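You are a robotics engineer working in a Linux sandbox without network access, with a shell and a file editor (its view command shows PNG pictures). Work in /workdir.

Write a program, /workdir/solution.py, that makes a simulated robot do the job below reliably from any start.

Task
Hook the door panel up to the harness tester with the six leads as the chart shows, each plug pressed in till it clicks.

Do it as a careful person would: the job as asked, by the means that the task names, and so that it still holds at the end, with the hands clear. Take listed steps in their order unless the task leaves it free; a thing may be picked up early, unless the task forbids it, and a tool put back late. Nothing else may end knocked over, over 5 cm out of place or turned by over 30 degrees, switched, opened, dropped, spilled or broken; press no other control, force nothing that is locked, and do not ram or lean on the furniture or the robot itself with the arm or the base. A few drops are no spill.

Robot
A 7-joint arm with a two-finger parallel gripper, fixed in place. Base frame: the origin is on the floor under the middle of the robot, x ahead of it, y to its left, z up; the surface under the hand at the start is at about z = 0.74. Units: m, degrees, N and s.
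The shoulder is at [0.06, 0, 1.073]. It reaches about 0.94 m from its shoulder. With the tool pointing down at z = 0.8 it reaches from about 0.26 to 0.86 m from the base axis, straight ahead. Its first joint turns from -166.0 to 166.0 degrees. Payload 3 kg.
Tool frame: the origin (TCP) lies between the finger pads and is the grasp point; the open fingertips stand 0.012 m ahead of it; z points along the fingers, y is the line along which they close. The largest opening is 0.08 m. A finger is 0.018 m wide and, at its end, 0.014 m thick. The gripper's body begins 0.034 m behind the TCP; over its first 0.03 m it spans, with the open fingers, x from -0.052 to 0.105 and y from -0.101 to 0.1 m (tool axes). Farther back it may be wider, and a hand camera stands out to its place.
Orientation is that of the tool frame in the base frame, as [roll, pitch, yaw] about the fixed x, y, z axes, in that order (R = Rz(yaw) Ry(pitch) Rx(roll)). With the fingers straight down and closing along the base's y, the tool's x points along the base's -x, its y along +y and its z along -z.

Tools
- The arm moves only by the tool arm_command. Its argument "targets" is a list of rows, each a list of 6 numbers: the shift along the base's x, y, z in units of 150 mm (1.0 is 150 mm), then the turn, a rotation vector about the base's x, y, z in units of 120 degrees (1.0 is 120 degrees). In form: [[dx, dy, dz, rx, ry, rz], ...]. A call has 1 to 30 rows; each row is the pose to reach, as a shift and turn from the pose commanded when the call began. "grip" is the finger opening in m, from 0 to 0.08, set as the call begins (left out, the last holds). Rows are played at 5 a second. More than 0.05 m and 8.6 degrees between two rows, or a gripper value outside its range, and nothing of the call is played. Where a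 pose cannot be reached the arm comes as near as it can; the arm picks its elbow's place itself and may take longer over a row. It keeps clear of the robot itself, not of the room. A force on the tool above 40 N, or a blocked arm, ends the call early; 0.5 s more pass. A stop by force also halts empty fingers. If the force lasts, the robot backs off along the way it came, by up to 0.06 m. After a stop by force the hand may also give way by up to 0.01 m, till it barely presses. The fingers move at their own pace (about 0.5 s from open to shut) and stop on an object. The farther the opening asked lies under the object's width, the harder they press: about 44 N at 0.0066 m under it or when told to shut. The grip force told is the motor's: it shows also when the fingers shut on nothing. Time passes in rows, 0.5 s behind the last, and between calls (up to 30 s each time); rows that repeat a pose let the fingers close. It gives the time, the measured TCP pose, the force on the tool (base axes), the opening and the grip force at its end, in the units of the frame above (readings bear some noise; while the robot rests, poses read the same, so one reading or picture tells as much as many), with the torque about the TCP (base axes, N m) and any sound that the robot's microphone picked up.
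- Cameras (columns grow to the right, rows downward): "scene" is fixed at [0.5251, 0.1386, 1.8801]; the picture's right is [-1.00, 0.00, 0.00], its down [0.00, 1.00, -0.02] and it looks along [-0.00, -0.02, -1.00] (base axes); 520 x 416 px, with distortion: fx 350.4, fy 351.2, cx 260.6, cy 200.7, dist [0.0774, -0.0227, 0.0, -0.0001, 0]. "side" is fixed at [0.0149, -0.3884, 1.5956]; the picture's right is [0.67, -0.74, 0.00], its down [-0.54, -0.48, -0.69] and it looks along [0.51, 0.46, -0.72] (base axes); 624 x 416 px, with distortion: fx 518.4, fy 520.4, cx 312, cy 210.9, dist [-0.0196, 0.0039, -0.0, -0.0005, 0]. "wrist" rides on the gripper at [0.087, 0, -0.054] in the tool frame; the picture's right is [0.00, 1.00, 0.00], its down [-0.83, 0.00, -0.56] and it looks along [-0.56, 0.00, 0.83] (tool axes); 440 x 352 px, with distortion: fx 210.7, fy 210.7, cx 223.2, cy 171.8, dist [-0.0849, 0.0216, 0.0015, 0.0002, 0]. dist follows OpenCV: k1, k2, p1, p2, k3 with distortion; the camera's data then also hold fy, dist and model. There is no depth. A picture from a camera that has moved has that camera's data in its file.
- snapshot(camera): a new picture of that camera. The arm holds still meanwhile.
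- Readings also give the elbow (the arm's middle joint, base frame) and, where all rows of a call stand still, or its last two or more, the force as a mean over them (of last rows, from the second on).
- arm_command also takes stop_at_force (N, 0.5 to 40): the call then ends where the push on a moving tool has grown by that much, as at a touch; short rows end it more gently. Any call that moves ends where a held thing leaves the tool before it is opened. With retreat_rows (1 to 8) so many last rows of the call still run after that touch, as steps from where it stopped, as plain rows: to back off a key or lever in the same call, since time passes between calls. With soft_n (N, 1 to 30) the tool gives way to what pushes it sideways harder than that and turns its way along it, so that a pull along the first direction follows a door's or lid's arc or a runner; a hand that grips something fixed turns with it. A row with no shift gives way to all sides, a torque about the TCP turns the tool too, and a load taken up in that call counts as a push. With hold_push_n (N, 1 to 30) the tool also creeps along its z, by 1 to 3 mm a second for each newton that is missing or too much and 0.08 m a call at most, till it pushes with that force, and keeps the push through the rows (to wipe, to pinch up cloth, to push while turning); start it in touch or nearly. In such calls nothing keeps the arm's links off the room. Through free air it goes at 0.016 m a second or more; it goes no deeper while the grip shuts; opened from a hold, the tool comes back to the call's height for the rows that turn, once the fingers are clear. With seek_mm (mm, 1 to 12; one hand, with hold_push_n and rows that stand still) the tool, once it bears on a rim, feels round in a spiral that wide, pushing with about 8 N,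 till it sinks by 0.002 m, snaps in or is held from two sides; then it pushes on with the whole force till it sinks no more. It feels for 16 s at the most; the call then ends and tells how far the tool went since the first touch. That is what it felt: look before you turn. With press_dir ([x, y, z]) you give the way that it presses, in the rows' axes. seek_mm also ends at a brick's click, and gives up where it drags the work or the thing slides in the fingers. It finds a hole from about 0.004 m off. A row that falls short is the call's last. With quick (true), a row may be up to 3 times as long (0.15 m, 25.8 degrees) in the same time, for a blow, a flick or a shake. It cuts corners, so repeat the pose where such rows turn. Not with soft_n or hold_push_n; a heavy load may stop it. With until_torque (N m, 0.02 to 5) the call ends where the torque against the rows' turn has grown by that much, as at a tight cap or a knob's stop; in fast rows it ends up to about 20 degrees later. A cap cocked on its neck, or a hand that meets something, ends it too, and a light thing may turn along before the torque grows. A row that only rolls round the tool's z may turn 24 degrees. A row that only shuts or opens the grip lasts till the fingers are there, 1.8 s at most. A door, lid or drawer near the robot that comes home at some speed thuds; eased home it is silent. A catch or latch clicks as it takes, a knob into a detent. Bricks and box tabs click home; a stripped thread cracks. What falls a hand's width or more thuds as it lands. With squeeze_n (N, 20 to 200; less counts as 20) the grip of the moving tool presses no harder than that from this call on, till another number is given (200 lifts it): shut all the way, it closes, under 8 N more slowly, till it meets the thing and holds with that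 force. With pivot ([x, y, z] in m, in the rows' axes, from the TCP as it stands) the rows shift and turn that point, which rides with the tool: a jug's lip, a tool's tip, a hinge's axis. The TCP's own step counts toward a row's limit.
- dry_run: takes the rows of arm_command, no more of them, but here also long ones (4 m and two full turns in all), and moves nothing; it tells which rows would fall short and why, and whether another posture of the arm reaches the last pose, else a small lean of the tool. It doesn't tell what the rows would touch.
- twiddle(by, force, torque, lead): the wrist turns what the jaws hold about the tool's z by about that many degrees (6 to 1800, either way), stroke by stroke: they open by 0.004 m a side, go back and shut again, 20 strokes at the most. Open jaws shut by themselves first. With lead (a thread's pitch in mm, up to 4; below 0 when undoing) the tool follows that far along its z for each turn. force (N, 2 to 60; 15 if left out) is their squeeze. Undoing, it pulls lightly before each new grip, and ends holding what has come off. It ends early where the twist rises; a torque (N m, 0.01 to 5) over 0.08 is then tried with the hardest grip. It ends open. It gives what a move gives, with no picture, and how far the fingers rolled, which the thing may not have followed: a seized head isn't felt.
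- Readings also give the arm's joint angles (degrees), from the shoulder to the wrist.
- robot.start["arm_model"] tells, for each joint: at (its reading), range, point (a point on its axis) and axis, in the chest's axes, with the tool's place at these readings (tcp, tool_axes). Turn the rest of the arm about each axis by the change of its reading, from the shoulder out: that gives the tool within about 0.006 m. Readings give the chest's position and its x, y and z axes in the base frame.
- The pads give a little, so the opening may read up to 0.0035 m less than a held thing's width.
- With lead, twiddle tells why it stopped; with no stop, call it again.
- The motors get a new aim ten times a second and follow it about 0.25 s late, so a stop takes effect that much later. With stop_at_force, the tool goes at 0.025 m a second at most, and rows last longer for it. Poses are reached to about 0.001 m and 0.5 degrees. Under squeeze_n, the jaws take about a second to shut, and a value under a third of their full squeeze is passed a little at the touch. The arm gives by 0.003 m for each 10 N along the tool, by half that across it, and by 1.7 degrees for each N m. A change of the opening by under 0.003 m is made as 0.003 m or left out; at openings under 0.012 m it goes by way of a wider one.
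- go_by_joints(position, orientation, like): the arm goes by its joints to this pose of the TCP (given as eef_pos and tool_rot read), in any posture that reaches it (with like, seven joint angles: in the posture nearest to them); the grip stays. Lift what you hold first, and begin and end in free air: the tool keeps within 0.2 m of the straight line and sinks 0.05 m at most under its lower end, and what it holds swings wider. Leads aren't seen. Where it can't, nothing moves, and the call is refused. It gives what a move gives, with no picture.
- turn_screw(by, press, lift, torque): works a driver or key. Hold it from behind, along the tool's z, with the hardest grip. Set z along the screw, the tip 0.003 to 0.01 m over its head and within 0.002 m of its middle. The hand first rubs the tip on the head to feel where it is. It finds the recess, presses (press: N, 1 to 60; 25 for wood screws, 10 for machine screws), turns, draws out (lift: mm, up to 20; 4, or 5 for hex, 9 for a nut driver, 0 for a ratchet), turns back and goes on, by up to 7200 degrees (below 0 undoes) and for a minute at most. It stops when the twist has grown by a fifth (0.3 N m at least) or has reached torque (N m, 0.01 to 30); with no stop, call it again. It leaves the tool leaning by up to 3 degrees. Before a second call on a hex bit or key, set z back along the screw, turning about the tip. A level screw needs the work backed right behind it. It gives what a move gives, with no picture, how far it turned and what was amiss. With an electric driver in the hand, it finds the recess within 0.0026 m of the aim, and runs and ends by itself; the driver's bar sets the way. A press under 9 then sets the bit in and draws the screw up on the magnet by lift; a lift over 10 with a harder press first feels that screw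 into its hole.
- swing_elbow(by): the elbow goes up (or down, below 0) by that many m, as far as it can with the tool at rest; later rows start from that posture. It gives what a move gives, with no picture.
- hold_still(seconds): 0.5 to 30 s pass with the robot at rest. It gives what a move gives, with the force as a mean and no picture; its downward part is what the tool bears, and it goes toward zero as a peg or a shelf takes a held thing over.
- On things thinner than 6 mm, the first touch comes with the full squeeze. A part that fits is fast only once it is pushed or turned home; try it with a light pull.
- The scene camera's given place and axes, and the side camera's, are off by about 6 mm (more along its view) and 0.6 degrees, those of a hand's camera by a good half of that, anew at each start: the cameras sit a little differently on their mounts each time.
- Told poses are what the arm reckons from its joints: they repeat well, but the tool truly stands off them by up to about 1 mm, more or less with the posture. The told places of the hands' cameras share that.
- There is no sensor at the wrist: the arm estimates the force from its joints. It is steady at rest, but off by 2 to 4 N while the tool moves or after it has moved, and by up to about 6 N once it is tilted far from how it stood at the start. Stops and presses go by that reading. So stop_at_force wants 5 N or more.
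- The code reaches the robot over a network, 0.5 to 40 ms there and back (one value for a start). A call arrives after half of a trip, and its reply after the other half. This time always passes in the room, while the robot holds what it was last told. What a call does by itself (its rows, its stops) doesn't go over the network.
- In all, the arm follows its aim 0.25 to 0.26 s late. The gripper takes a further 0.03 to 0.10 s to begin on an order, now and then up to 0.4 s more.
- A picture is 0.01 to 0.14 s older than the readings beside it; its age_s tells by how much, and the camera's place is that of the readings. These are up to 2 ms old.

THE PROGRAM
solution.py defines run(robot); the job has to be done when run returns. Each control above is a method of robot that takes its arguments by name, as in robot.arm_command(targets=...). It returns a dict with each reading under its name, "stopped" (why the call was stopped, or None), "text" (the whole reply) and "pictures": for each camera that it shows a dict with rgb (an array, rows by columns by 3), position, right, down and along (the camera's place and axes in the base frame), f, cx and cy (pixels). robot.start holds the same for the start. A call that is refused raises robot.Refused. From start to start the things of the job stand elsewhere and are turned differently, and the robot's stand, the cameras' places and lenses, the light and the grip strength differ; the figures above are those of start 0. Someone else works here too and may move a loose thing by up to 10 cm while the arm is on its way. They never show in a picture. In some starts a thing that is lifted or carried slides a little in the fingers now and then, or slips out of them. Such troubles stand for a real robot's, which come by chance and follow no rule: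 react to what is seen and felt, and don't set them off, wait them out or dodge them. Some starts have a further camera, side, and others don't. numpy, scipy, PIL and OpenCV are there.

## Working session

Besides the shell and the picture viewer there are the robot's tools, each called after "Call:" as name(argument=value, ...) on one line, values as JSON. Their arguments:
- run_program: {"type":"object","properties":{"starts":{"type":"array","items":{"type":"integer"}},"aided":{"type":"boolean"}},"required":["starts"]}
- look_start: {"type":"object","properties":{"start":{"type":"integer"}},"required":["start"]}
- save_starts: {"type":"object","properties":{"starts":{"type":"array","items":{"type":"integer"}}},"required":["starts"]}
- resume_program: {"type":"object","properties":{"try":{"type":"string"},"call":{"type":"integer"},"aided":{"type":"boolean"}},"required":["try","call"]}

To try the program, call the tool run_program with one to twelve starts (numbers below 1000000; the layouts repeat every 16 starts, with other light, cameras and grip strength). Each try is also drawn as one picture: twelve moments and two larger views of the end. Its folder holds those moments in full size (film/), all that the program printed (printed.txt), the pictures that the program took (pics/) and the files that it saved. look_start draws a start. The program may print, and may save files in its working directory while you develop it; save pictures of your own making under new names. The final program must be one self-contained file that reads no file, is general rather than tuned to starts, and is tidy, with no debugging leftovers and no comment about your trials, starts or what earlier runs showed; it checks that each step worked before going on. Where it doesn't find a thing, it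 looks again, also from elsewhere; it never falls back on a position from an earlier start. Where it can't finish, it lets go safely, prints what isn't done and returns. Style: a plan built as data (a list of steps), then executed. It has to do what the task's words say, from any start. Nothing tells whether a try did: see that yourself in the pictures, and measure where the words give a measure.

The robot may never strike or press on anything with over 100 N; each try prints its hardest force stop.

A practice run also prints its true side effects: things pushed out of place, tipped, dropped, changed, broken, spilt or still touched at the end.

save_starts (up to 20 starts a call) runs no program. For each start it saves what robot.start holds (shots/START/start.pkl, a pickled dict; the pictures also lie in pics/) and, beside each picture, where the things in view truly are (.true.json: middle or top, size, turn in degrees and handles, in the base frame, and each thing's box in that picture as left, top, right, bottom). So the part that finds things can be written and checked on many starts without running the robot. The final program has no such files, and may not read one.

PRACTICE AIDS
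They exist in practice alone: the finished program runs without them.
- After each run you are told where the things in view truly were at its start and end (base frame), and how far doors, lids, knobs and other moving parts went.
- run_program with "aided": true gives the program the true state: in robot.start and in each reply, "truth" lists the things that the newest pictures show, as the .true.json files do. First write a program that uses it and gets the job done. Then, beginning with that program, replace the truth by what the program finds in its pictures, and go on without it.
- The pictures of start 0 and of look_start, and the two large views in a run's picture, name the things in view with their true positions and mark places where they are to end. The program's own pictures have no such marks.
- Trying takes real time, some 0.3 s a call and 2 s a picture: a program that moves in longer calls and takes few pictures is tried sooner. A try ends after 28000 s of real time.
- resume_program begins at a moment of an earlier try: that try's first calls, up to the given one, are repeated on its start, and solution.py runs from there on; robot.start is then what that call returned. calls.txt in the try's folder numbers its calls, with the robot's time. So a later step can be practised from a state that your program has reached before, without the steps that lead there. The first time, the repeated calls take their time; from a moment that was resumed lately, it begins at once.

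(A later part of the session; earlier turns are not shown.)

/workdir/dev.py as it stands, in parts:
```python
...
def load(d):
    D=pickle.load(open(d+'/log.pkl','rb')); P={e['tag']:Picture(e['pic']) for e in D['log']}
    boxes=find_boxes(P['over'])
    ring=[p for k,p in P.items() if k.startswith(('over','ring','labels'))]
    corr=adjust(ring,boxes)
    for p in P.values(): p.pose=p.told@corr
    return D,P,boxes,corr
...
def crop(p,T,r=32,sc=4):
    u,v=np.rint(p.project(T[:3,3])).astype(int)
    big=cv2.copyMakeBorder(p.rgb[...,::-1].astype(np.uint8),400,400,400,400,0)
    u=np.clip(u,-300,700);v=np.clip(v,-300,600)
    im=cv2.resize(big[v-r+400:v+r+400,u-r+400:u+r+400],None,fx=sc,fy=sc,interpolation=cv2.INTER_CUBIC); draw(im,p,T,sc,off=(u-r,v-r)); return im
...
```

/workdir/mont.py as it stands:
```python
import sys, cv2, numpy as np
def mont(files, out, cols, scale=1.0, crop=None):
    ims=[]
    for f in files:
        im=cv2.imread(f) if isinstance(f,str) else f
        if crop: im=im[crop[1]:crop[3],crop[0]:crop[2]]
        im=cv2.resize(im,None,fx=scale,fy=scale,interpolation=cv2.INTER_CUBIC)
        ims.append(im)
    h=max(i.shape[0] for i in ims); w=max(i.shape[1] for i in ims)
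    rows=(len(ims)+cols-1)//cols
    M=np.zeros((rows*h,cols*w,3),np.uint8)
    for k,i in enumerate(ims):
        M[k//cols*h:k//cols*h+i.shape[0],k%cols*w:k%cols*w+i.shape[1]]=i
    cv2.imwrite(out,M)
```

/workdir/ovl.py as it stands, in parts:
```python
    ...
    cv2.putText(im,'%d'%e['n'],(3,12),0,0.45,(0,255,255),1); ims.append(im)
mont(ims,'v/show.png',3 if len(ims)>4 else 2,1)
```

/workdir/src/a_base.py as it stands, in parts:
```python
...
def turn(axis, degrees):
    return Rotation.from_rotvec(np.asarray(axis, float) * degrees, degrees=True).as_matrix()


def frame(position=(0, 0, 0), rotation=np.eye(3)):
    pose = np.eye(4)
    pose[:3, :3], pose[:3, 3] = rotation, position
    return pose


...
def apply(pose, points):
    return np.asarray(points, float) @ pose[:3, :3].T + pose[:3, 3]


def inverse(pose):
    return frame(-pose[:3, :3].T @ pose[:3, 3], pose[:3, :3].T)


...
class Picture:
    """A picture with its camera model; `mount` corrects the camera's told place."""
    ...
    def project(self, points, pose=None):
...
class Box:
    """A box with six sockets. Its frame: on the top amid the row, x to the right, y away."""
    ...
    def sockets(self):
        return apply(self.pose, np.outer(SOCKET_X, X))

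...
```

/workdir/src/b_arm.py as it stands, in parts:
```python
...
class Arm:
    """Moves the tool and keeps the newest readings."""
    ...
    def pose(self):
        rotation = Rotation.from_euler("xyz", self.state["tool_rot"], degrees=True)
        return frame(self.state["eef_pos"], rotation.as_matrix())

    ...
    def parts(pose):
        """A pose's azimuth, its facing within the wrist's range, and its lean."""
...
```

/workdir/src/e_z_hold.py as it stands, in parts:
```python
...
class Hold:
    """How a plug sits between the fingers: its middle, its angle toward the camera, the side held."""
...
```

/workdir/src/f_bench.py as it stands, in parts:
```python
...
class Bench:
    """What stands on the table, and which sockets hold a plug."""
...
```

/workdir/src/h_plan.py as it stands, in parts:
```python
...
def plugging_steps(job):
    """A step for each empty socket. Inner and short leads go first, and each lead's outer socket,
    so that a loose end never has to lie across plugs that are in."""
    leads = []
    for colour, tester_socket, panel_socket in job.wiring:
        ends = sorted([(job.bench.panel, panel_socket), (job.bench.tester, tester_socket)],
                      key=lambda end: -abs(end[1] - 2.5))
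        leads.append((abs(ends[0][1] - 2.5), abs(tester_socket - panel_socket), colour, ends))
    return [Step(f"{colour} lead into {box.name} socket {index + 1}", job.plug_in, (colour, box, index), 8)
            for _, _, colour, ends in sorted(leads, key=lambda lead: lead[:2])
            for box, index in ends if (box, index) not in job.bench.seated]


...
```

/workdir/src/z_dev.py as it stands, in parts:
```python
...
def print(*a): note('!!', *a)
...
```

Call:
run_program(starts=[16,17,18,19,20,21,22,23,24,25,26,27])

```text
start 16: the program ran to its end; ended at 884 s after 451 calls; force stops 0; side effects: none; picture: runs/017_start16/film.png
truly, at the start (base frame, m): red lead middle [0.433, 0.527, 0.745]; red plug middle [0.411, 0.418, 0.747], turned 69.0 degrees; red plug middle [0.451, 0.417, 0.747], turned -1.0 degrees; green lead middle [0.494, 0.555, 0.744]; green plug middle [0.529, 0.455, 0.747], turned -42.0 degrees; green plug middle [0.565, 0.463, 0.747], turned 117.0 degrees; white lead middle [0.645, 0.487, 0.743]; white plug middle [0.603, 0.382, 0.747], turned -175.0 degrees; white plug middle [0.642, 0.374, 0.747], turned -60.0 degrees; yellow lead middle [0.483, -0.266, 0.743]; yellow plug middle [0.46, -0.156, 0.747], turned 95.0 degrees; yellow plug middle [0.5, -0.155, 0.747], turned -156.0 degrees; orange lead middle [0.439, -0.184, 0.744]; orange plug middle [0.439, -0.072, 0.747], turned 70.0 degrees; orange plug middle [0.478, -0.083, 0.747], turned 105.0 degrees; blue lead middle [0.723, -0.23, 0.743]
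truly, at the end (base frame, m): red lead middle [0.514, 0.218, 0.823]; red plug middle [0.574, 0.225, 0.809], turned 180.0 degrees; red plug middle [0.497, 0.287, 0.783], turned -6.0 degrees; green lead middle [0.539, 0.015, 0.817]; green plug middle [0.464, 0.009, 0.783], turned 173.0 degrees; green plug middle [0.578, 0.055, 0.812], turned -179.0 degrees; white lead middle [0.544, 0.1, 0.815]; white plug middle [0.471, 0.065, 0.783], turned -5.0 degrees; white plug middle [0.575, 0.169, 0.809], turned 1.0 degrees; yellow lead middle [0.512, 0.277, 0.841]; yellow plug middle [0.573, 0.28, 0.809], turned 2.0 degrees; yellow plug middle [0.484, 0.176, 0.783], turned 173.0 degrees; orange lead middle [0.503, 0.076, 0.814]; orange plug middle [0.478, 0.121, 0.783], turned 173.0 degrees; orange plug middle [0.579, 0.0, 0.809], turned 1.0 degrees; blue lead middle [0.57, 0.188, 0.828]

start 17: the program ran to its end; ended at 961 s after 493 calls; force stops 7, the hardest at 40 N; side effects: none; picture: runs/017_start17/film.png
truly, at the start (base frame, m): red lead middle [0.714, -0.033, 0.744]; red plug middle [0.613, -0.082, 0.747], turned 30.0 degrees; red plug middle [0.638, -0.114, 0.748], turned -142.0 degrees; green lead middle [0.734, -0.073, 0.744]; green plug middle [0.683, -0.179, 0.747], turned 115.0 degrees; green plug middle [0.726, -0.179, 0.747], turned 180.0 degrees; white lead middle [0.822, -0.178, 0.743]; white plug middle [0.78, -0.282, 0.747], turned -176.0 degrees; white plug middle [0.819, -0.29, 0.747], turned -61.0 degrees; yellow lead middle [0.124, -0.493, 0.743]; yellow plug middle [0.223, -0.44, 0.747], turned -112.0 degrees; yellow plug middle [0.236, -0.479, 0.747], turned 166.0 degrees; orange lead middle [0.215, -0.587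, 0.743]; orange plug middle [0.304, -0.519, 0.747], turned -133.0 degrees; orange plug middle [0.322, -0.555, 0.747], turned 169.0 degrees; blue lead middle [0.287, -0.683, 0.743]
truly, at the end (base frame, m): red lead middle [0.599, -0.263, 0.794]; red plug middle [0.617, -0.325, 0.809], turned -48.0 degrees; red plug middle [0.566, -0.205, 0.783], turned -45.0 degrees; green lead middle [0.428, -0.444, 0.825]; green plug middle [0.375, -0.409, 0.783], turned 139.0 degrees; green plug middle [0.491, -0.435, 0.809], turned 131.0 degrees; white lead middle [0.507, -0.332, 0.806]; white plug middle [0.413, -0.368, 0.783], turned 139.0 degrees; white plug middle [0.575, -0.361, 0.809], turned -49.0 degrees; yellow lead middle [0.568, -0.333, 0.858]; yellow plug middle [0.659, -0.288, 0.809], turned -49.0 degrees; yellow plug middle [0.489, -0.285, 0.785], turned -43.0 degrees; orange lead middle [0.488, -0.389, 0.85]; orange plug middle [0.448, -0.471, 0.809], turned -50.0 degrees; orange plug middle [0.451, -0.327, 0.783], turned 137.0 degrees; blue lead middle [0.573, -0.32, 0.824]

start 18: the program ran to its end; ended at 980 s after 483 calls; force stops 1, the hardest at 40 N; side effects: none; picture: runs/017_start18/film.png
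truly, at the start (base frame, m): red lead middle [0.047, 0.524, 0.743]; red plug middle [0.067, 0.414, 0.747], turned -125.0 degrees; red plug middle [0.105, 0.428, 0.747], turned -30.0 degrees; green lead middle [0.15, 0.628, 0.745]; green plug middle [0.175, 0.527, 0.747], turned 43.0 degrees; green plug middle [0.221, 0.531, 0.747], turned 33.0 degrees; white lead middle [0.163, 0.657, 0.744]; white plug middle [0.241, 0.577, 0.748], turned -37.0 degrees; white plug middle [0.264, 0.609, 0.747], turned 130.0 degrees; yellow lead middle [0.54, 0.044, 0.743]; yellow plug middle [0.43, 0.069, 0.747], turned -3.0 degrees; yellow plug middle [0.446, 0.106, 0.747], turned -61.0 degrees; orange lead middle [0.682, 0.094, 0.743]; orange plug middle [0.583, 0.147, 0.747], turned -18.0 degrees; orange plug middle [0.608, 0.178, 0.747], turned -77.0 degrees; blue lead middle [0.692, 0.251, 0.743]
truly, at the end (base frame, m): red lead middle [0.319, 0.399, 0.824]; red plug middle [0.351, 0.454, 0.809], turned -138.0 degrees; red plug middle [0.255, 0.427, 0.783], turned 44.0 degrees; green lead middle [0.41, 0.282, 0.826]; green plug middle [0.444, 0.222, 0.783], turned -136.0 degrees; green plug middle [0.465, 0.329, 0.81], turned 42.0 degrees; white lead middle [0.429, 0.356, 0.828]; white plug middle [0.406, 0.263, 0.783], turned 44.0 degrees; white plug middle [0.389, 0.413, 0.809], turned 42.0 degrees; yellow lead middle [0.343, 0.421, 0.85]; yellow plug middle [0.33, 0.345, 0.783], turned 42.0 degrees; yellow plug middle [0.314, 0.495, 0.809], turned 42.0 degrees; orange lead middle [0.429, 0.344, 0.843]; orange plug middle [0.502, 0.289, 0.809], turned 42.0 degrees; orange plug middle [0.368, 0.304, 0.783], turned -137.0 degrees; blue lead middle [0.382, 0.4, 0.83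]

start 19: the program ran to its end; ended at 1537 s after 778 calls; force stops 1, the hardest at 40 N; side effects: none; picture: runs/017_start19/film.png
truly, at the start (base frame, m): red lead middle [0.067, 0.562, 0.743]; red plug middle [0.17, 0.518, 0.747], turned -81.0 degrees; red plug middle [0.179, 0.557, 0.747], turned 25.0 degrees; green lead middle [0.228, 0.642, 0.743]; green plug middle [0.27, 0.538, 0.747], turned -131.0 degrees; green plug middle [0.304, 0.56, 0.747], turned -16.0 degrees; white lead middle [0.285, 0.724, 0.743]; white plug middle [0.326, 0.62, 0.747], turned -132.0 degrees; white plug middle [0.36, 0.641, 0.747], turned -17.0 degrees; yellow lead middle [0.669, 0.056, 0.744]; yellow plug middle [0.562, 0.088, 0.747], turned 65.0 degrees; yellow plug middle [0.579, 0.124, 0.747], turned -15.0 degrees; orange lead middle [0.708, 0.079, 0.744]; orange plug middle [0.657, 0.179, 0.747], turned 131.0 degrees; orange plug middle [0.695, 0.19, 0.747], turned 180.0 degrees; blue lead middle [0.775, 0.207, 0.743]
truly, at the end (base frame, m): red lead middle [0.404, 0.504, 0.826]; red plug middle [0.357, 0.452, 0.783], turned 42.0 degrees; red plug middle [0.467, 0.496, 0.809], turned -140.0 degrees; green lead middle [0.612, 0.309, 0.82]; green plug middle [0.551, 0.25, 0.783], turned -136.0 degrees; green plug middle [0.572, 0.365, 0.809], turned -144.0 degrees; white lead middle [0.488, 0.393, 0.81]; white plug middle [0.512, 0.291, 0.783], turned -134.0 degrees; white plug middle [0.503, 0.452, 0.809], turned -141.0 degrees; yellow lead middle [0.48, 0.456, 0.846]; yellow plug middle [0.432, 0.54, 0.809], turned 39.0 degrees; yellow plug middle [0.435, 0.371, 0.783], turned 44.0 degrees; orange lead middle [0.524, 0.33, 0.824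]; orange plug middle [0.473, 0.331, 0.783], turned -136.0 degrees; orange plug middle [0.607, 0.322, 0.809], turned 39.0 degrees; blue lead middle [0.467, 0.455, 0.821]

start 20: the program ran to its end; ended at 924 s after 488 calls; force stops 0; side effects: none; picture: runs/017_start20/film.png
truly, at the start (base frame, m): red lead middle [-0.06, 0.713, 0.743]; red plug middle [0.038, 0.659, 0.747], turned 24.0 degrees; red plug middle [0.05, 0.697, 0.747], turned 151.0 degrees; green lead middle [0.053, 0.704, 0.748]; green plug middle [0.077, 0.596, 0.747], turned -72.0 degrees; green plug middle [0.114, 0.611, 0.747], turned 128.0 degrees; white lead middle [0.069, 0.8, 0.743]; white plug middle [0.173, 0.758, 0.747], turned -119.0 degrees; white plug middle [0.181, 0.797, 0.747], turned 64.0 degrees; yellow lead middle [0.515, 0.183, 0.743]; yellow plug middle [0.445, 0.271, 0.747], turned -41.0 degrees; yellow plug middle [0.48, 0.29, 0.747], turned -100.0 degrees; orange lead middle [0.65, 0.281, 0.743]; orange plug middle [0.544, 0.318, 0.747], turned -10.0 degrees; orange plug middle [0.564, 0.353, 0.747], turned -68.0 degrees; blue lead middle [0.75, 0.435, 0.743]
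truly, at the end (base frame, m): red lead middle [0.229, 0.649, 0.815]; red plug middle [0.214, 0.594, 0.784], turned 45.0 degrees; red plug middle [0.311, 0.642, 0.809], turned 39.0 degrees; green lead middle [0.416, 0.506, 0.829]; green plug middle [0.418, 0.513, 0.812], turned 40.0 degrees; green plug middle [0.417, 0.402, 0.783], turned -132.0 degrees; white lead middle [0.382, 0.507, 0.822]; white plug middle [0.377, 0.44, 0.783], turned 48.0 degrees; white plug middle [0.347, 0.599, 0.809], turned -138.0 degrees; yellow lead middle [0.252, 0.619, 0.826]; yellow plug middle [0.295, 0.518, 0.783], turned -133.0 degrees; yellow plug middle [0.275, 0.685, 0.809], turned 40.0 degrees; orange lead middle [0.383, 0.519, 0.845]; orange plug middle [0.455, 0.47, 0.809], turned 40.0 degrees; orange plug middle [0.336, 0.479, 0.783], turned -135.0 degrees; blue lead middle [0.335, 0.597, 0.822]

start 21: the program ran to its end; ended at 1956 s after 1171 calls; force stops 1, the hardest at 40 N; side effects: none; picture: runs/017_start21/film.png
truly, at the start (base frame, m): red lead middle [0.035, 0.616, 0.743]; red plug middle [0.09, 0.519, 0.747], turned -106.0 degrees; red plug middle [0.12, 0.545, 0.747], turned -11.0 degrees; green lead middle [0.109, 0.666, 0.743]; green plug middle [0.159, 0.565, 0.747], turned -127.0 degrees; green plug middle [0.191, 0.589, 0.747], turned -11.0 degrees; white lead middle [0.205, 0.75, 0.743]; white plug middle [0.225, 0.639, 0.747], turned -143.0 degrees; white plug middle [0.262, 0.653, 0.747], turned -28.0 degrees; yellow lead middle [0.604, 0.086, 0.743]; yellow plug middle [0.548, 0.183, 0.747], turned -50.0 degrees; yellow plug middle [0.586, 0.197, 0.747], turned -108.0 degrees; orange lead middle [0.669, 0.209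, 0.743]; orange plug middle [0.578, 0.275, 0.747], turned -26.0 degrees; orange plug middle [0.606, 0.302, 0.747], turned -84.0 degrees; blue lead middle [0.756, 0.364, 0.743]
truly, at the end (base frame, m): red lead middle [0.291, 0.542, 0.837]; red plug middle [0.38, 0.54, 0.809], turned -137.0 degrees; red plug middle [0.253, 0.506, 0.783], turned 51.0 degrees; green lead middle [0.466, 0.423, 0.829]; green plug middle [0.471, 0.331, 0.783], turned -128.0 degrees; green plug middle [0.498, 0.419, 0.809], turned -136.0 degrees; white lead middle [0.472, 0.445, 0.826]; white plug middle [0.427, 0.366, 0.784], turned -127.0 degrees; white plug middle [0.42, 0.5, 0.81], turned -137.0 degrees; yellow lead middle [0.388, 0.513, 0.838]; yellow plug middle [0.342, 0.58, 0.809], turned 43.0 degrees; yellow plug middle [0.34, 0.436, 0.783], turned 51.0 degrees; orange lead middle [0.452, 0.431, 0.835]; orange plug middle [0.536, 0.379, 0.809], turned 44.0 degrees; orange plug middle [0.384, 0.401, 0.783], turned -130.0 degrees; blue lead middle [0.388, 0.5, 0.827]

start 22: the program ran to its end; ended at 797 s after 459 calls; force stops 1, the hardest at 40 N; side effects: none; picture: runs/017_start22/film.png
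truly, at the start (base frame, m): red lead middle [0.045, 0.597, 0.744]; red plug middle [0.054, 0.485, 0.748], turned -73.0 degrees; red plug middle [0.098, 0.497, 0.748], turned -73.0 degrees; green lead middle [0.065, 0.584, 0.745]; green plug middle [0.162, 0.523, 0.747], turned -167.0 degrees; green plug middle [0.172, 0.564, 0.747], turned -57.0 degrees; white lead middle [0.318, 0.695, 0.743]; white plug middle [0.4, 0.619, 0.747], turned -106.0 degrees; white plug middle [0.422, 0.653, 0.747], turned 9.0 degrees; yellow lead middle [0.476, -0.031, 0.743]; yellow plug middle [0.434, 0.073, 0.747], turned -41.0 degrees; yellow plug middle [0.473, 0.081, 0.747], turned 15.0 degrees; orange lead middle [0.604, 0.092, 0.743]; orange plug middle [0.501, 0.136, 0.747], turned -13.0 degrees; orange plug middle [0.523, 0.169, 0.747], turned -71.0 degrees; blue lead middle [0.681, 0.154, 0.743]
truly, at the end (base frame, m): red lead middle [0.261, 0.466, 0.812]; red plug middle [0.247, 0.441, 0.783], turned 45.0 degrees; red plug middle [0.358, 0.447, 0.809], turned 46.0 degrees; green lead middle [0.447, 0.341, 0.828]; green plug middle [0.449, 0.247, 0.783], turned -131.0 degrees; green plug middle [0.48, 0.331, 0.809], turned -133.0 degrees; white lead middle [0.431, 0.356, 0.82]; white plug middle [0.399, 0.409, 0.809], turned -133.0 degrees; white plug middle [0.409, 0.286, 0.783], turned 49.0 degrees; yellow lead middle [0.355, 0.443, 0.859]; yellow plug middle [0.328, 0.363, 0.783], turned -134.0 degrees; yellow plug middle [0.318, 0.485, 0.809], turned 47.0 degrees; orange lead middle [0.604, 0.092, 0.743]; orange plug middle [0.5, 0.135, 0.747], turned 29.0 degrees; orange plug middle [0.523, 0.169, 0.747], turned -164.0 degrees; blue lead middle [0.378, 0.424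, 0.828]

start 23: the program ran to its end; ended at 733 s after 366 calls; force stops 0; side effects: none; picture: runs/017_start23/film.png
truly, at the start (base frame, m): red lead middle [0.064, 0.615, 0.743]; red plug middle [0.168, 0.572, 0.747], turned 132.0 degrees; red plug middle [0.176, 0.612, 0.747], turned -143.0 degrees; green lead middle [0.192, 0.619, 0.743]; green plug middle [0.196, 0.508, 0.747], turned 80.0 degrees; green plug middle [0.227, 0.534, 0.747], turned -162.0 degrees; white lead middle [0.212, 0.743, 0.743]; white plug middle [0.283, 0.656, 0.747], turned -114.0 degrees; white plug middle [0.309, 0.687, 0.747], turned 1.0 degrees; yellow lead middle [0.635, 0.056, 0.744]; yellow plug middle [0.567, 0.145, 0.747], turned 40.0 degrees; yellow plug middle [0.592, 0.158, 0.747], turned -39.0 degrees; orange lead middle [0.615, 0.128, 0.743]; orange plug middle [0.543, 0.215, 0.747], turned 111.0 degrees; orange plug middle [0.578, 0.233, 0.747], turned 155.0 degrees; blue lead middle [0.818, 0.302, 0.743]
truly, at the end (base frame, m): red lead middle [0.339, 0.46, 0.858]; red plug middle [0.409, 0.527, 0.809], turned -137.0 degrees; red plug middle [0.286, 0.482, 0.783], turned 50.0 degrees; green lead middle [0.545, 0.379, 0.829]; green plug middle [0.526, 0.407, 0.809], turned -136.0 degrees; green plug middle [0.501, 0.304, 0.783], turned -129.0 degrees; white lead middle [0.425, 0.441, 0.813]; white plug middle [0.458, 0.34, 0.783], turned -127.0 degrees; white plug middle [0.449, 0.487, 0.809], turned -135.0 degrees; yellow lead middle [0.413, 0.489, 0.864]; yellow plug middle [0.37, 0.567, 0.809], turned 43.0 degrees; yellow plug middle [0.372, 0.411, 0.783], turned 51.0 degrees; orange lead middle [0.482, 0.414, 0.84]; orange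 plug middle [0.566, 0.367, 0.809], turned 44.0 degrees; orange plug middle [0.415, 0.375, 0.783], turned -130.0 degrees; blue lead middle [0.427, 0.487, 0.826]

start 24: the program ran to its end; ended at 856 s after 443 calls; force stops 5, the hardest at 66 N; side effects: none; picture: runs/017_start24/film.png
truly, at the start (base frame, m): red lead middle [-0.047, 0.591, 0.743]; red plug middle [0.019, 0.495, 0.747], turned 161.0 degrees; red plug middle [0.039, 0.53, 0.747], turned -40.0 degrees; green lead middle [0.037, 0.647, 0.743]; green plug middle [0.115, 0.569, 0.747], turned -44.0 degrees; green plug middle [0.139, 0.597, 0.747], turned 144.0 degrees; white lead middle [0.128, 0.749, 0.743]; white plug middle [0.214, 0.678, 0.747], turned -103.0 degrees; white plug middle [0.234, 0.713, 0.747], turned 12.0 degrees; yellow lead middle [0.518, 0.041, 0.743]; yellow plug middle [0.417, 0.091, 0.747], turned -16.0 degrees; yellow plug middle [0.441, 0.123, 0.747], turned -74.0 degrees; orange lead middle [0.546, 0.165, 0.743]; orange plug middle [0.449, 0.223, 0.747], turned -21.0 degrees; orange plug middle [0.476, 0.253, 0.747], turned -79.0 degrees; blue lead middle [0.63, 0.235, 0.743]
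truly, at the end (base frame, m): red lead middle [0.27, 0.437, 0.839]; red plug middle [0.307, 0.503, 0.809], turned -137.0 degrees; red plug middle [0.196, 0.478, 0.783], turned 45.0 degrees; green lead middle [0.42, 0.328, 0.835]; green plug middle [0.392, 0.279, 0.783], turned 46.0 degrees; green plug middle [0.426, 0.385, 0.809], turned 45.0 degrees; white lead middle [0.372, 0.408, 0.83]; white plug middle [0.347, 0.464, 0.809], turned -137.0 degrees; white plug middle [0.352, 0.319, 0.783], turned -133.0 degrees; yellow lead middle [0.235, 0.498, 0.828]; yellow plug middle [0.268, 0.542, 0.809], turned 46.0 degrees; yellow plug middle [0.274, 0.398, 0.783], turned 44.0 degrees; orange lead middle [0.391, 0.402, 0.856]; orange plug middle [0.313, 0.358, 0.783], turned 44.0 degrees; orange plug middle [0.466, 0.345, 0.809], turned 45.0 degrees; blue lead middle [0.331, 0.475, 0.835]

start 25: the program ran to its end; ended at 823 s after 409 calls; force stops 0; side effects: none; picture: runs/017_start25/film.png
truly, at the start (base frame, m): red lead middle [0.312, 0.489, 0.743]; red plug middle [0.296, 0.372, 0.747], turned 113.0 degrees; red plug middle [0.345, 0.389, 0.747], turned -75.0 degrees; green lead middle [0.404, 0.473, 0.743]; green plug middle [0.415, 0.364, 0.747], turned -155.0 degrees; green plug middle [0.454, 0.371, 0.747], turned 8.0 degrees; white lead middle [0.586, 0.43, 0.743]; white plug middle [0.627, 0.325, 0.747], turned -132.0 degrees; white plug middle [0.661, 0.346, 0.747], turned -17.0 degrees; yellow lead middle [0.299, -0.223, 0.743]; yellow plug middle [0.299, -0.111, 0.747], turned -80.0 degrees; yellow plug middle [0.338, -0.118, 0.747], turned -138.0 degrees; orange lead middle [0.469, -0.258, 0.743]; orange plug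 middle [0.423, -0.156, 0.747], turned -56.0 degrees; orange plug middle [0.462, -0.146, 0.747], turned -114.0 degrees; blue lead middle [0.586, -0.276, 0.743]
truly, at the end (base frame, m): red lead middle [0.502, 0.204, 0.818]; red plug middle [0.437, 0.252, 0.783], turned 177.0 degrees; red plug middle [0.538, 0.19, 0.809], turned 179.0 degrees; green lead middle [0.492, -0.016, 0.83]; green plug middle [0.426, -0.027, 0.783], turned -1.0 degrees; green plug middle [0.529, 0.022, 0.809], turned -5.0 degrees; white lead middle [0.516, 0.074, 0.827]; white plug middle [0.428, 0.028, 0.783], turned -2.0 degrees; white plug middle [0.534, 0.134, 0.809], turned -2.0 degrees; yellow lead middle [0.504, 0.195, 0.863]; yellow plug middle [0.433, 0.14, 0.783], turned -4.0 degrees; yellow plug middle [0.541, 0.246, 0.809], turned -2.0 degrees; orange lead middle [0.495, 0.043, 0.863]; orange plug middle [0.525, -0.033, 0.809], turned -4.0 degrees; orange plug middle [0.43, 0.084, 0.783], turned -2.0 degrees; blue lead middle [0.527, 0.156, 0.829]

start 26: the program ran to its end; ended at 1170 s after 588 calls; force stops 0; side effects: none; picture: runs/017_start26/film.png
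truly, at the start (base frame, m): red lead middle [0.503, 0.445, 0.743]; red plug middle [0.527, 0.336, 0.747], turned -123.0 degrees; red plug middle [0.564, 0.351, 0.747], turned -28.0 degrees; green lead middle [0.631, 0.469, 0.744]; green plug middle [0.613, 0.35, 0.747], turned 99.0 degrees; green plug middle [0.656, 0.37, 0.748], turned -99.0 degrees; white lead middle [0.687, 0.402, 0.743]; white plug middle [0.687, 0.292, 0.747], turned -89.0 degrees; white plug middle [0.728, 0.296, 0.747], turned -87.0 degrees; yellow lead middle [0.502, -0.318, 0.744]; yellow plug middle [0.464, -0.211, 0.747], turned 64.0 degrees; yellow plug middle [0.504, -0.207, 0.747], turned -75.0 degrees; orange lead middle [0.542, -0.339, 0.744]; orange plug middle [0.556, -0.227, 0.747], turned 119.0 degrees; orange plug middle [0.594, -0.24, 0.747], turned 166.0 degrees; blue lead middle [0.828, -0.219, 0.743]
truly, at the end (base frame, m): red lead middle [0.599, 0.106, 0.85]; red plug middle [0.668, 0.13, 0.809], turned 178.0 degrees; red plug middle [0.572, 0.173, 0.783], turned -5.0 degrees; green lead middle [0.632, -0.092, 0.826]; green plug middle [0.668, -0.037, 0.809], turned 0.0 degrees; green plug middle [0.547, -0.105, 0.783], turned -5.0 degrees; white lead middle [0.608, 0.039, 0.807]; white plug middle [0.552, -0.049, 0.783], turned 177.0 degrees; white plug middle [0.668, 0.074, 0.809], turned -180.0 degrees; yellow lead middle [0.629, 0.083, 0.834]; yellow plug middle [0.668, 0.186, 0.809], turned 0.0 degrees; yellow plug middle [0.561, 0.062, 0.783], turned 175.0 degrees; orange lead middle [0.597, -0.031, 0.82]; orange plug middle [0.667, -0.094, 0.809], turned 179.0 degrees; orange plug middle [0.556, 0.007, 0.783], turned -5.0 degrees; blue lead middle [0.634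, 0.056, 0.83]

start 27: the program ran to its end; ended at 9950 s after 4912 calls; force stops 21, the hardest at 48 N; side effects: hk panel was pushed out of place; picture: runs/017_start27/film.png
truly, at the start (base frame, m): red lead middle [0.17, 0.69, 0.743]; red plug middle [0.197, 0.582, 0.747], turned -121.0 degrees; red plug middle [0.234, 0.599, 0.747], turned -26.0 degrees; green lead middle [0.228, 0.722, 0.743]; green plug middle [0.285, 0.625, 0.747], turned -123.0 degrees; green plug middle [0.315, 0.651, 0.747], turned -8.0 degrees; white lead middle [0.327, 0.796, 0.743]; white plug middle [0.422, 0.735, 0.747], turned -96.0 degrees; white plug middle [0.437, 0.772, 0.747], turned 19.0 degrees; yellow lead middle [0.685, 0.121, 0.743]; yellow plug middle [0.598, 0.192, 0.747], turned -30.0 degrees; yellow plug middle [0.629, 0.218, 0.747], turned -88.0 degrees; orange lead middle [0.759, 0.134, 0.743]; orange plug middle [0.692, 0.223, 0.747], turned -43.0 degrees; orange plug middle [0.727, 0.241, 0.747], turned -101.0 degrees; blue lead middle [0.866, 0.247, 0.743]
truly, at the end (base frame, m): red lead middle [0.379, 0.535, 0.791]; red plug middle [0.301, 0.548, 0.753], turned -13.0 degrees; red plug middle [0.48, 0.513, 0.809], turned 52.0 degrees; green lead middle [0.697, 0.324, 0.787]; green plug middle [0.615, 0.411, 0.809], turned -127.0 degrees; green plug middle [0.721, 0.255, 0.76], turned -60.0 degrees; white lead middle [0.591, 0.302, 0.774]; white plug middle [0.645, 0.196, 0.792], turned -122.0 degrees; white plug middle [0.605, 0.339, 0.749], turned -64.0 degrees; yellow lead middle [0.697, 0.151, 0.743]; yellow plug middle [0.639, 0.247, 0.748], turned 58.0 degrees; yellow plug middle [0.657, 0.252, 0.747], turned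 -70.0 degrees; orange lead middle [0.557, 0.333, 0.844]; orange plug middle [0.459, 0.322, 0.792], turned -127.0 degrees; orange plug middle [0.658, 0.378, 0.809], turned 53.0 degrees; blue lead middle [0.531, 0.366, 0.799]
```

```bash
cd /workdir; for s in 16 17 18 19 20 21 22 23 24 25 26 27; do echo "--- $s: $(grep -c '^!!' runs/017_start$s/notes.txt) msgs; $(grep END runs/017_start$s/notes.txt)"; grep '^!!' runs/017_start$s/notes.txt | sed -E 's/[0-9]\.[0-9]+ m/N m/; s/ lead into / /; s/socket //' | cut -c4-110 | uniq -c | head -12; done
```

```text
--- 16: 4 msgs; END seated 12 t 884 cpu 36
      1 green panel 6: the fingers closed to N m, which is no plug
      1 green panel 6: the fingers stand at N m: the plug is askew or has slipped out
      1 green tester 5: something was in the way
      1 All twelve plugs have clicked home.
--- 17: 4 msgs; END seated 12 t 961 cpu 38
      1 red panel 1: the fingers stand at N m: the plug is askew or has slipped out
      1 red tester 2: the plug has turned in the fingers
      1 green panel 6: something was in the way
      1 All twelve plugs have clicked home.
--- 18: 3 msgs; END seated 12 t 980 cpu 35
      1 blue tester 4: the plug did not click
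      1 green panel 6: the fingers stand at N m: the plug is askew or has slipped out
      1 All twelve plugs have clicked home.
--- 19: 13 msgs; END seated 12 t 1537 cpu 59
      2 red tester 2: the arm fell short
      1 red tester 2: the fingers stand at N m: the plug is askew or has slipped out
      1 red tester 2: the arm fell short
      1 while putting the lead down: the arm stopped: stopped in row 3: the held thing left the tool; the commanded
      1 red tester 2: the arm fell short
      1 yellow panel 3: the plug has turned in the fingers
      1 orange tester 6: the plug has turned in the fingers
      1 orange tester 6: something was in the way
      1 orange tester 6: the plug has to be laid elsewhere first
      2 orange tester 6: the fingers stand at N m: the plug is askew or has slipped out
      1 All twelve plugs have clicked home.
--- 20: 6 msgs; END seated 12 t 924 cpu 39
      1 white tester 3: the plug has turned in the fingers
      1 green panel 6: something was in the way
      1 green panel 6: the fingers stand at N m: the plug is askew or has slipped out
      2 yellow panel 3: held like this, the plug cannot go into its socket
      1 All twelve plugs have clicked home.
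--- 21: 25 msgs; END seated 11 t 1956 cpu 94
      1 white tester 3: the fingers stand at N m: the plug is askew or has slipped out
     23 white tester 3: no loose white plug was found
      1 Not done: white tester 3
--- 22: 57 msgs; END seated 10 t 797 cpu 29
      8 orange tester 6: the arm fell short
      8 orange panel 4: the arm fell short
      2 check the sockets: the arm fell short
      8 orange tester 6: the arm fell short
      8 orange panel 4: the arm fell short
      2 check the sockets: the arm fell short
      8 orange tester 6: the arm fell short
      8 orange panel 4: the arm fell short
      2 check the sockets: the arm fell short
      2 park the hand: the arm fell short
      1 Not done: orange tester 6; orange lead into panel socket 4
--- 23: 1 msgs; END seated 12 t 733 cpu 30
      1 All twelve plugs have clicked home.
--- 24: 6 msgs; END seated 12 t 856 cpu 35
      1 white panel 5: the fingers stand at N m: the plug is askew or has slipped out
      2 check the sockets: the arm fell short
      2 park the hand: the arm fell short
      1 All twelve plugs have clicked home.
--- 25: 6 msgs; END seated 12 t 823 cpu 32
      1 orange panel 4: the plug has turned in the fingers
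      2 check the sockets: the arm fell short
      2 park the hand: the arm fell short
      1 All twelve plugs have clicked home.
--- 26: 10 msgs; END seated 12 t 1170 cpu 46
      1 blue panel 2: the plug has to be laid elsewhere first
      1 green panel 6: the arm fell short
      6 yellow panel 3: held like this, the plug cannot go into its socket
      1 yellow panel 3: the fingers stand at N m: the plug is askew or has slipped out
      1 All twelve plugs have clicked home.
--- 27: 301 msgs; END seated 5 t 9950 cpu 582
      1 white panel 5: the fingers stand at N m: the plug is askew or has slipped out
      1 white panel 5: the arm fell short
      1 while putting the lead down: the arm stopped: stopped in row 13: the held thing left the tool; the commande
      1 white panel 5: the arm fell short
      5 the panel has been shifted by N m
      1 white panel 5: the arm fell short
      1 white panel 5: the plug is no longer where it lay
      4 the panel has been shifted by N m
      2 white panel 5: no loose white plug was found
      3 the panel has been shifted by N m
      1 white panel 5: no loose white plug was found
      2 white tester 3: the plug is no longer where it lay
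```

```bash
cd /workdir && sed -n '/== green tester/,/== yellow tester/p' runs/017_start16/notes.txt | cut -c1-170; echo; sed -n '/== green tester/,/== yellow tester/p' runs/017_start20/notes.txt | cut -c1-170; cat runs/017_start16/printed.txt | head; ls runs/017_start16; head -5 runs/017_start16/calls.txt
```

```text
== green tester 5 call 286 t 574 q [-16, -3, 16, 132, 3, 71, -175]
  grasp@294 plug [0.279, 0.055, 0.009] r 0.54 head 16 pitch 0 xup 0.00 | ang 80 w0 lean 10 open 24 of 1 err []
   call 299 pick/come_round/touch F [0, 0, 3] stopped in row 1: the force on the tool changed by as much as was aske  []
   call 301 pick/come_round/touch F [1, 0, 0] stopped in row 1: the force on the tool changed by as much as was aske  []
!! green lead into tester socket 5: something was in the way
== green tester 5 call 303 t 604 q [-30, -7, 14, 139, -10, 43, -113]
  grasp@307 plug [0.278, 0.055, 0.007] r 0.54 head 12 pitch 0 xup 1.00 | ang 70 w1 lean 20 open 27 of 1 err []
  hold@314 [4.2, -0.3, 9.9] 56 w1 guess [3.0, 11.0] 70 match 0.34 used 
  hold@320 [-4.4, 0.0, 12.4] 16 w1 guess [-3.0, 15.0] 12 match 0.37 used 
  hold@323 [-4.4, -0.2, 12.8] 16 w1 guess [-4.0, 12.0] 16 match 0.32 used 
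   call 326 dev_run/press_home F [-1, -1, 6] stopped in row 5: it sank and bears again, or is held from two sides;  snap [-0.7, -0.3, -5.6]
== yellow tester 1 call 328 t 648 q [-9, -8, 15, 145, 4, 27, 3]

== green tester 5 call 299 t 576 q [67, 5, -27, 124, 26, 57, -112]
  grasp@304 plug [0.354, 0.029, 0.011] r 0.63 head -3 pitch -10 xup 0.10 | ang 50 w0 lean 31 open 24 of 1 err []
  hold@311 [1.7, 0.5, 12.7] 46 w1 guess [1.0, 12.0] 50 match 0.34 KEPT 
  hold@317 [-6.4, -0.1, 14.3] 11 w1 guess [-5.0, 16.0] 12 match 0.29 used 
  hold@320 [-5.9, -0.4, 14.5] 11 w1 guess [-6.0, 14.0] 11 match 0.33 used 
   call 323 dev_run/press_home F [-3, -2, 5] stopped in row 5: it sank and bears again, or is held from two sides;  snap [0.4, 0.0, -9.2]
== yellow tester 1 call 325 t 628 q [69, 10, -13, 121, -2, 37, 17]
calls.txt
film
film.png
log.pkl
notes.txt
pics
printed.txt
solution.py
1 2.7 s arm_command
2 2.7 s snapshot
3 4.5 s arm_command
4 4.5 s snapshot
5 9.7 s arm_command
```

```bash
cd /workdir && cat > t_depth.py <<'EOF'
from dev import *
for d in sorted(glob.glob('runs/%s*'%sys.argv[1])):
    if d.endswith('27'): continue
    D=pickle.load(open(d+'/log.pkl','rb')); out=[]
    for e in D['log']:
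        if e['kind']=='state': tag=e['tag']; places=e['places']
        if e['kind']=='hold': h=Hold(*e['hold'])
        if e['kind']=='move' and 'snap' in str(e['r'].get('heard')):
            r=e['r']; pose=frame(r['eef_pos'],Rotation.from_euler('xyz',r['tool_rot'],degrees=True).as_matrix())
            z=places[tag[1]=='panel'][2]
            out.append('%s%s%d %.1f/%.0f%s'%(tag[0][0],tag[1][0].upper(),tag[2]+1,(z-apply(pose,h.tip)[2])*1000,r['contact_force'][2],'' if e['stack'][-1]=='press_home' else e['stack'][-1][0]))
    print(d[-2:],' '.join(out))
EOF
python t_depth.py 017; cat > zoom.py <<'EOF'
# zoom.py rundir box index from to : crops round a socket in all wrist pictures
from dev import *
D=pickle.load(open('runs/'+sys.argv[1]+'/log.pkl','rb')); b=Box('',*D['bench'][sys.argv[2]=='P']); s=b.sockets[int(sys.argv[3])-1]; ims=[]
for e in D['log']:
    if e['kind']=='pic' and e['cam']=='wrist' and int(sys.argv[4])<=e['n']<=int(sys.argv[5]):
        p=Picture(e['pic'],D['corr']); u,v=p.project(s+Z*0.01); dist=np.linalg.norm(s-p.pose[:3,3])
        if 20<u<420 and 20<v<320 and dist<0.32:
            im=crop(p,frame(s+Z*0.0135,turn(Z,b.place[3]+90)@turn(X,180)),int(0.035*210/dist),1); im=cv2.resize(cv2.copyMakeBorder(p.rgb[...,::-1].astype(np.uint8),200,200,200,200,0)[int(v)+200-int(8/dist):int(v)+200+int(8/dist),int(u)+200-int(8/dist):int(u)+200+int(8/dist)],(200,200),interpolation=cv2.INTER_CUBIC)
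            cv2.putText(im,str(e['n']),(3,12),0,0.45,(0,255,255),1); ims.append(im)
mont(ims[:21],'v/show.png',7,1); print(len(ims))
EOF
python zoom.py 017_start16 T 5 320 460
```

```text
16 wP5 10.5/3 wT3 10.2/2 bP2 10.8/22r bT4 10.3/26r rP1 10.4/-0 rT2 12.4/1 gP6 10.5/23r gT5 9.8/6 yT1 10.4/0 yP3 10.2/0 oT6 11.5/28r oP4 8.5/2
17 wP5 10.3/2 wT3 8.6/3 bP2 12.4/26r bT4 10.8/1 rP1 12.0/27r rT2 11.1/26r gP6 10.3/1 gT5 11.2/6 yT1 10.8/2 yP3 10.4/26r oT6 10.6/3 oP4 10.3/3
18 wP5 10.3/2 wT3 9.8/22r bP2 12.0/4 bT4 12.1/27r rP1 11.1/26r rT2 16.0/4 gP6 10.0/2 gT5 9.8/24r yT1 10.9/3 yP3 9.5/2 oT6 10.1/2 oP4 10.2/3
19 wP5 10.6/0 wT3 11.5/22r bP2 11.6/29r bT4 10.4/0 rP1 10.4/1 rT2 10.4/28r gP6 10.2/23r gT5 11.2/1 yT1 11.0/-0 yP3 10.7/25r oT6 10.6/2 oP4 10.8/28r
20 wP5 10.5/0 wT3 10.5/0 bP2 11.1/2 bT4 10.7/-2 rP1 9.7/2 rT2 11.4/27r gP6 10.9/0 gT5 9.5/5 yT1 11.1/4 yP3 11.0/24r oT6 10.9/1 oP4 10.3/-1
21 wP5 10.5/2 bP2 11.9/19r bT4 10.7/2 rP1 11.7/28r rT2 10.2/1 gP6 11.0/27r gT5 11.0/0 yT1 10.8/21r yP3 9.9/-1 oT6 10.8/2 oP4 10.6/1
22 wP5 9.9/1 wT3 10.0/27r bP2 11.4/29r bT4 10.9/2 rP1 10.0/2 rT2 12.0/2 gP6 11.9/2 gT5 10.4/20r yT1 10.8/2 yP3 10.8/27r
23 wP5 10.3/3 wT3 9.9/-2 bP2 11.1/2 bT4 10.3/1 rP1 12.9/24r rT2 14.7/1 gP6 11.8/26r gT5 10.8/1 yT1 11.1/2 yP3 10.5/-1 oT6 9.9/2 oP4 10.4/23r
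24 wP5 11.4/24r wT3 10.8/2 bP2 10.4/1 bT4 10.4/2 rP1 10.2/1 rT2 12.3/1 gP6 10.7/0 gT5 11.4/27r yT1 11.2/2 yP3 10.7/2 oT6 10.7/1 oP4 10.6/1
25 wP5 9.4/1 wT3 10.4/2 bP2 11.3/3 bT4 11.2/3 rP1 11.9/21r rT2 9.9/-0 gP6 10.2/1 gT5 12.5/4 yT1 10.2/0 yP3 10.1/4 oT6 10.4/1 oP4 10.7/3
26 wP5 9.7/-2 wT3 9.9/2 bP2 15.8/18r bT4 15.9/-0 rP1 10.3/-0 rT2 12.1/1 gP6 11.3/26r gT5 9.8/-0 yT1 10.3/-0 yP3 11.5/20r oT6 15.7/1 oP4 10.2/-1
6
```

View /workdir/v/show.png

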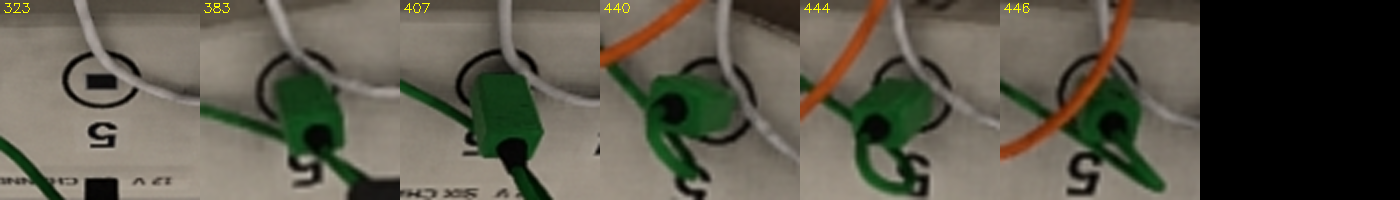

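```bash
cd /workdir && cat > mv.py <<'EOF'
# mv.py rundir from to : the moves
from dev import *
D=pickle.load(open('runs/'+sys.argv[1]+'/log.pkl','rb')); b=Bench(Box('tester',*D['bench'][0]),Box('panel',*D['bench'][1]),D['bench'][2])
for e in D['log']:
    if e['kind']=='move' and int(sys.argv[2])<=e['n']<=int(sys.argv[3]):
        r=e['r']; pose=frame(r['eef_pos'],Rotation.from_euler('xyz',r['tool_rot'],degrees=True).as_matrix()); az,f,l=Arm.parts(pose)
        print(e['n'],'/'.join(x for x in e['stack'] if x!='dev_run'),'n%d'%e['rows'],np.round(apply(inverse(b.top),r['eef_pos']),3).tolist(),'r%.2f f-az %.0f lean %.0f'%(np.hypot(*r['eef_pos'][:2]),f-az,np.linalg.norm(l)),'o%.1f'%(r['opening']*1000),'F',np.round(r['contact_force']).astype(int).tolist(),'q',np.round(r['joint angles']).astype(int).tolist(),(r['stopped'] or '')[:75],r.get('heard',''))
EOF
grep -n -B6 -m1 "fell short" runs/017_start22/notes.txt | cut -c1-200; grep -B3 -m1 "fell short" runs/017_start24/notes.txt | cut -c1-200;  grep -B3 -m1 "fell short" runs/017_start25/notes.txt | cut -c1-200; grep -h "fingers stand" runs/017_start{16,17,18,19,20,21,24,26}/notes.txt | cut -c4-75
```

```text
93-  hold@332 [-6.0, -0.1, 12.4] 26 w1 guess [-7.0, 15.0] 18 match 0.35 used 
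94-  hold@335 [-8.2, 0.1, 13.8] 21 w1 guess [-6.0, 12.0] 26 match 0.36 used 
95-   call 340 dev_run/press_home F [1, 2, 4] stopped in row 5: it sank and bears again, or is held from two sides;   [-0.6, -0.8, -6.5]
96-   call 341 dev_run/press_home/rock F [1, 1, 28]   []
97-   call 342 dev_run/press_home/rock F [-2, -2, 27]  snap []
98-== orange tester 6 call 344 t 713 q [-41, 4, 102, 130, 162, -31, -152]
99:!! orange lead into tester socket 6: the arm fell short
  hold@420 [-7.8, -0.4, 14.2] 20 w1 guess [-6.0, 17.0] 12 match 0.37 used 
  hold@423 [-8.8, 0.3, 15.0] 20 w1 guess [-8.0, 14.0] 20 match 0.38 used 
   call 426 dev_run/press_home F [0, -1, 1] stopped in row 5: it sank and bears again, or is held from two sides;  snap [-0.6, -0.6, -8.2]
!! check the sockets: the arm fell short
  hold@386 [-6.1, -0.6, 9.2] 22 w1 guess [-3.0, 17.0] 12 match 0.35 used 
  hold@389 [-6.7, 0.3, 10.5] 24 w1 guess [-6.0, 9.0] 22 match 0.32 used 
   call 392 dev_run/press_home F [1, 1, 3] stopped in row 5: it sank and bears again, or is held from two sides;  snap [-0.6, 0.1, -5.9]
!! check the sockets: the arm fell short
green lead into panel socket 6: the fingers stand at 0.0094 m: the plug 
red lead into panel socket 1: the fingers stand at 0.0000 m: the plug is
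green lead into panel socket 6: the fingers stand at 0.0000 m: the plug 
red lead into tester socket 2: the fingers stand at 0.0213 m: the plug i
orange lead into tester socket 6: the fingers stand at 0.0209 m: the plu
orange lead into tester socket 6: the fingers stand at 0.0209 m: the plu
green lead into panel socket 6: the fingers stand at 0.0000 m: the plug 
white lead into tester socket 3: the fingers stand at 0.0000 m: the plug
white lead into panel socket 5: the fingers stand at 0.0000 m: the plug 
yellow lead into panel socket 3: the fingers stand at 0.0214 m: the plug
```

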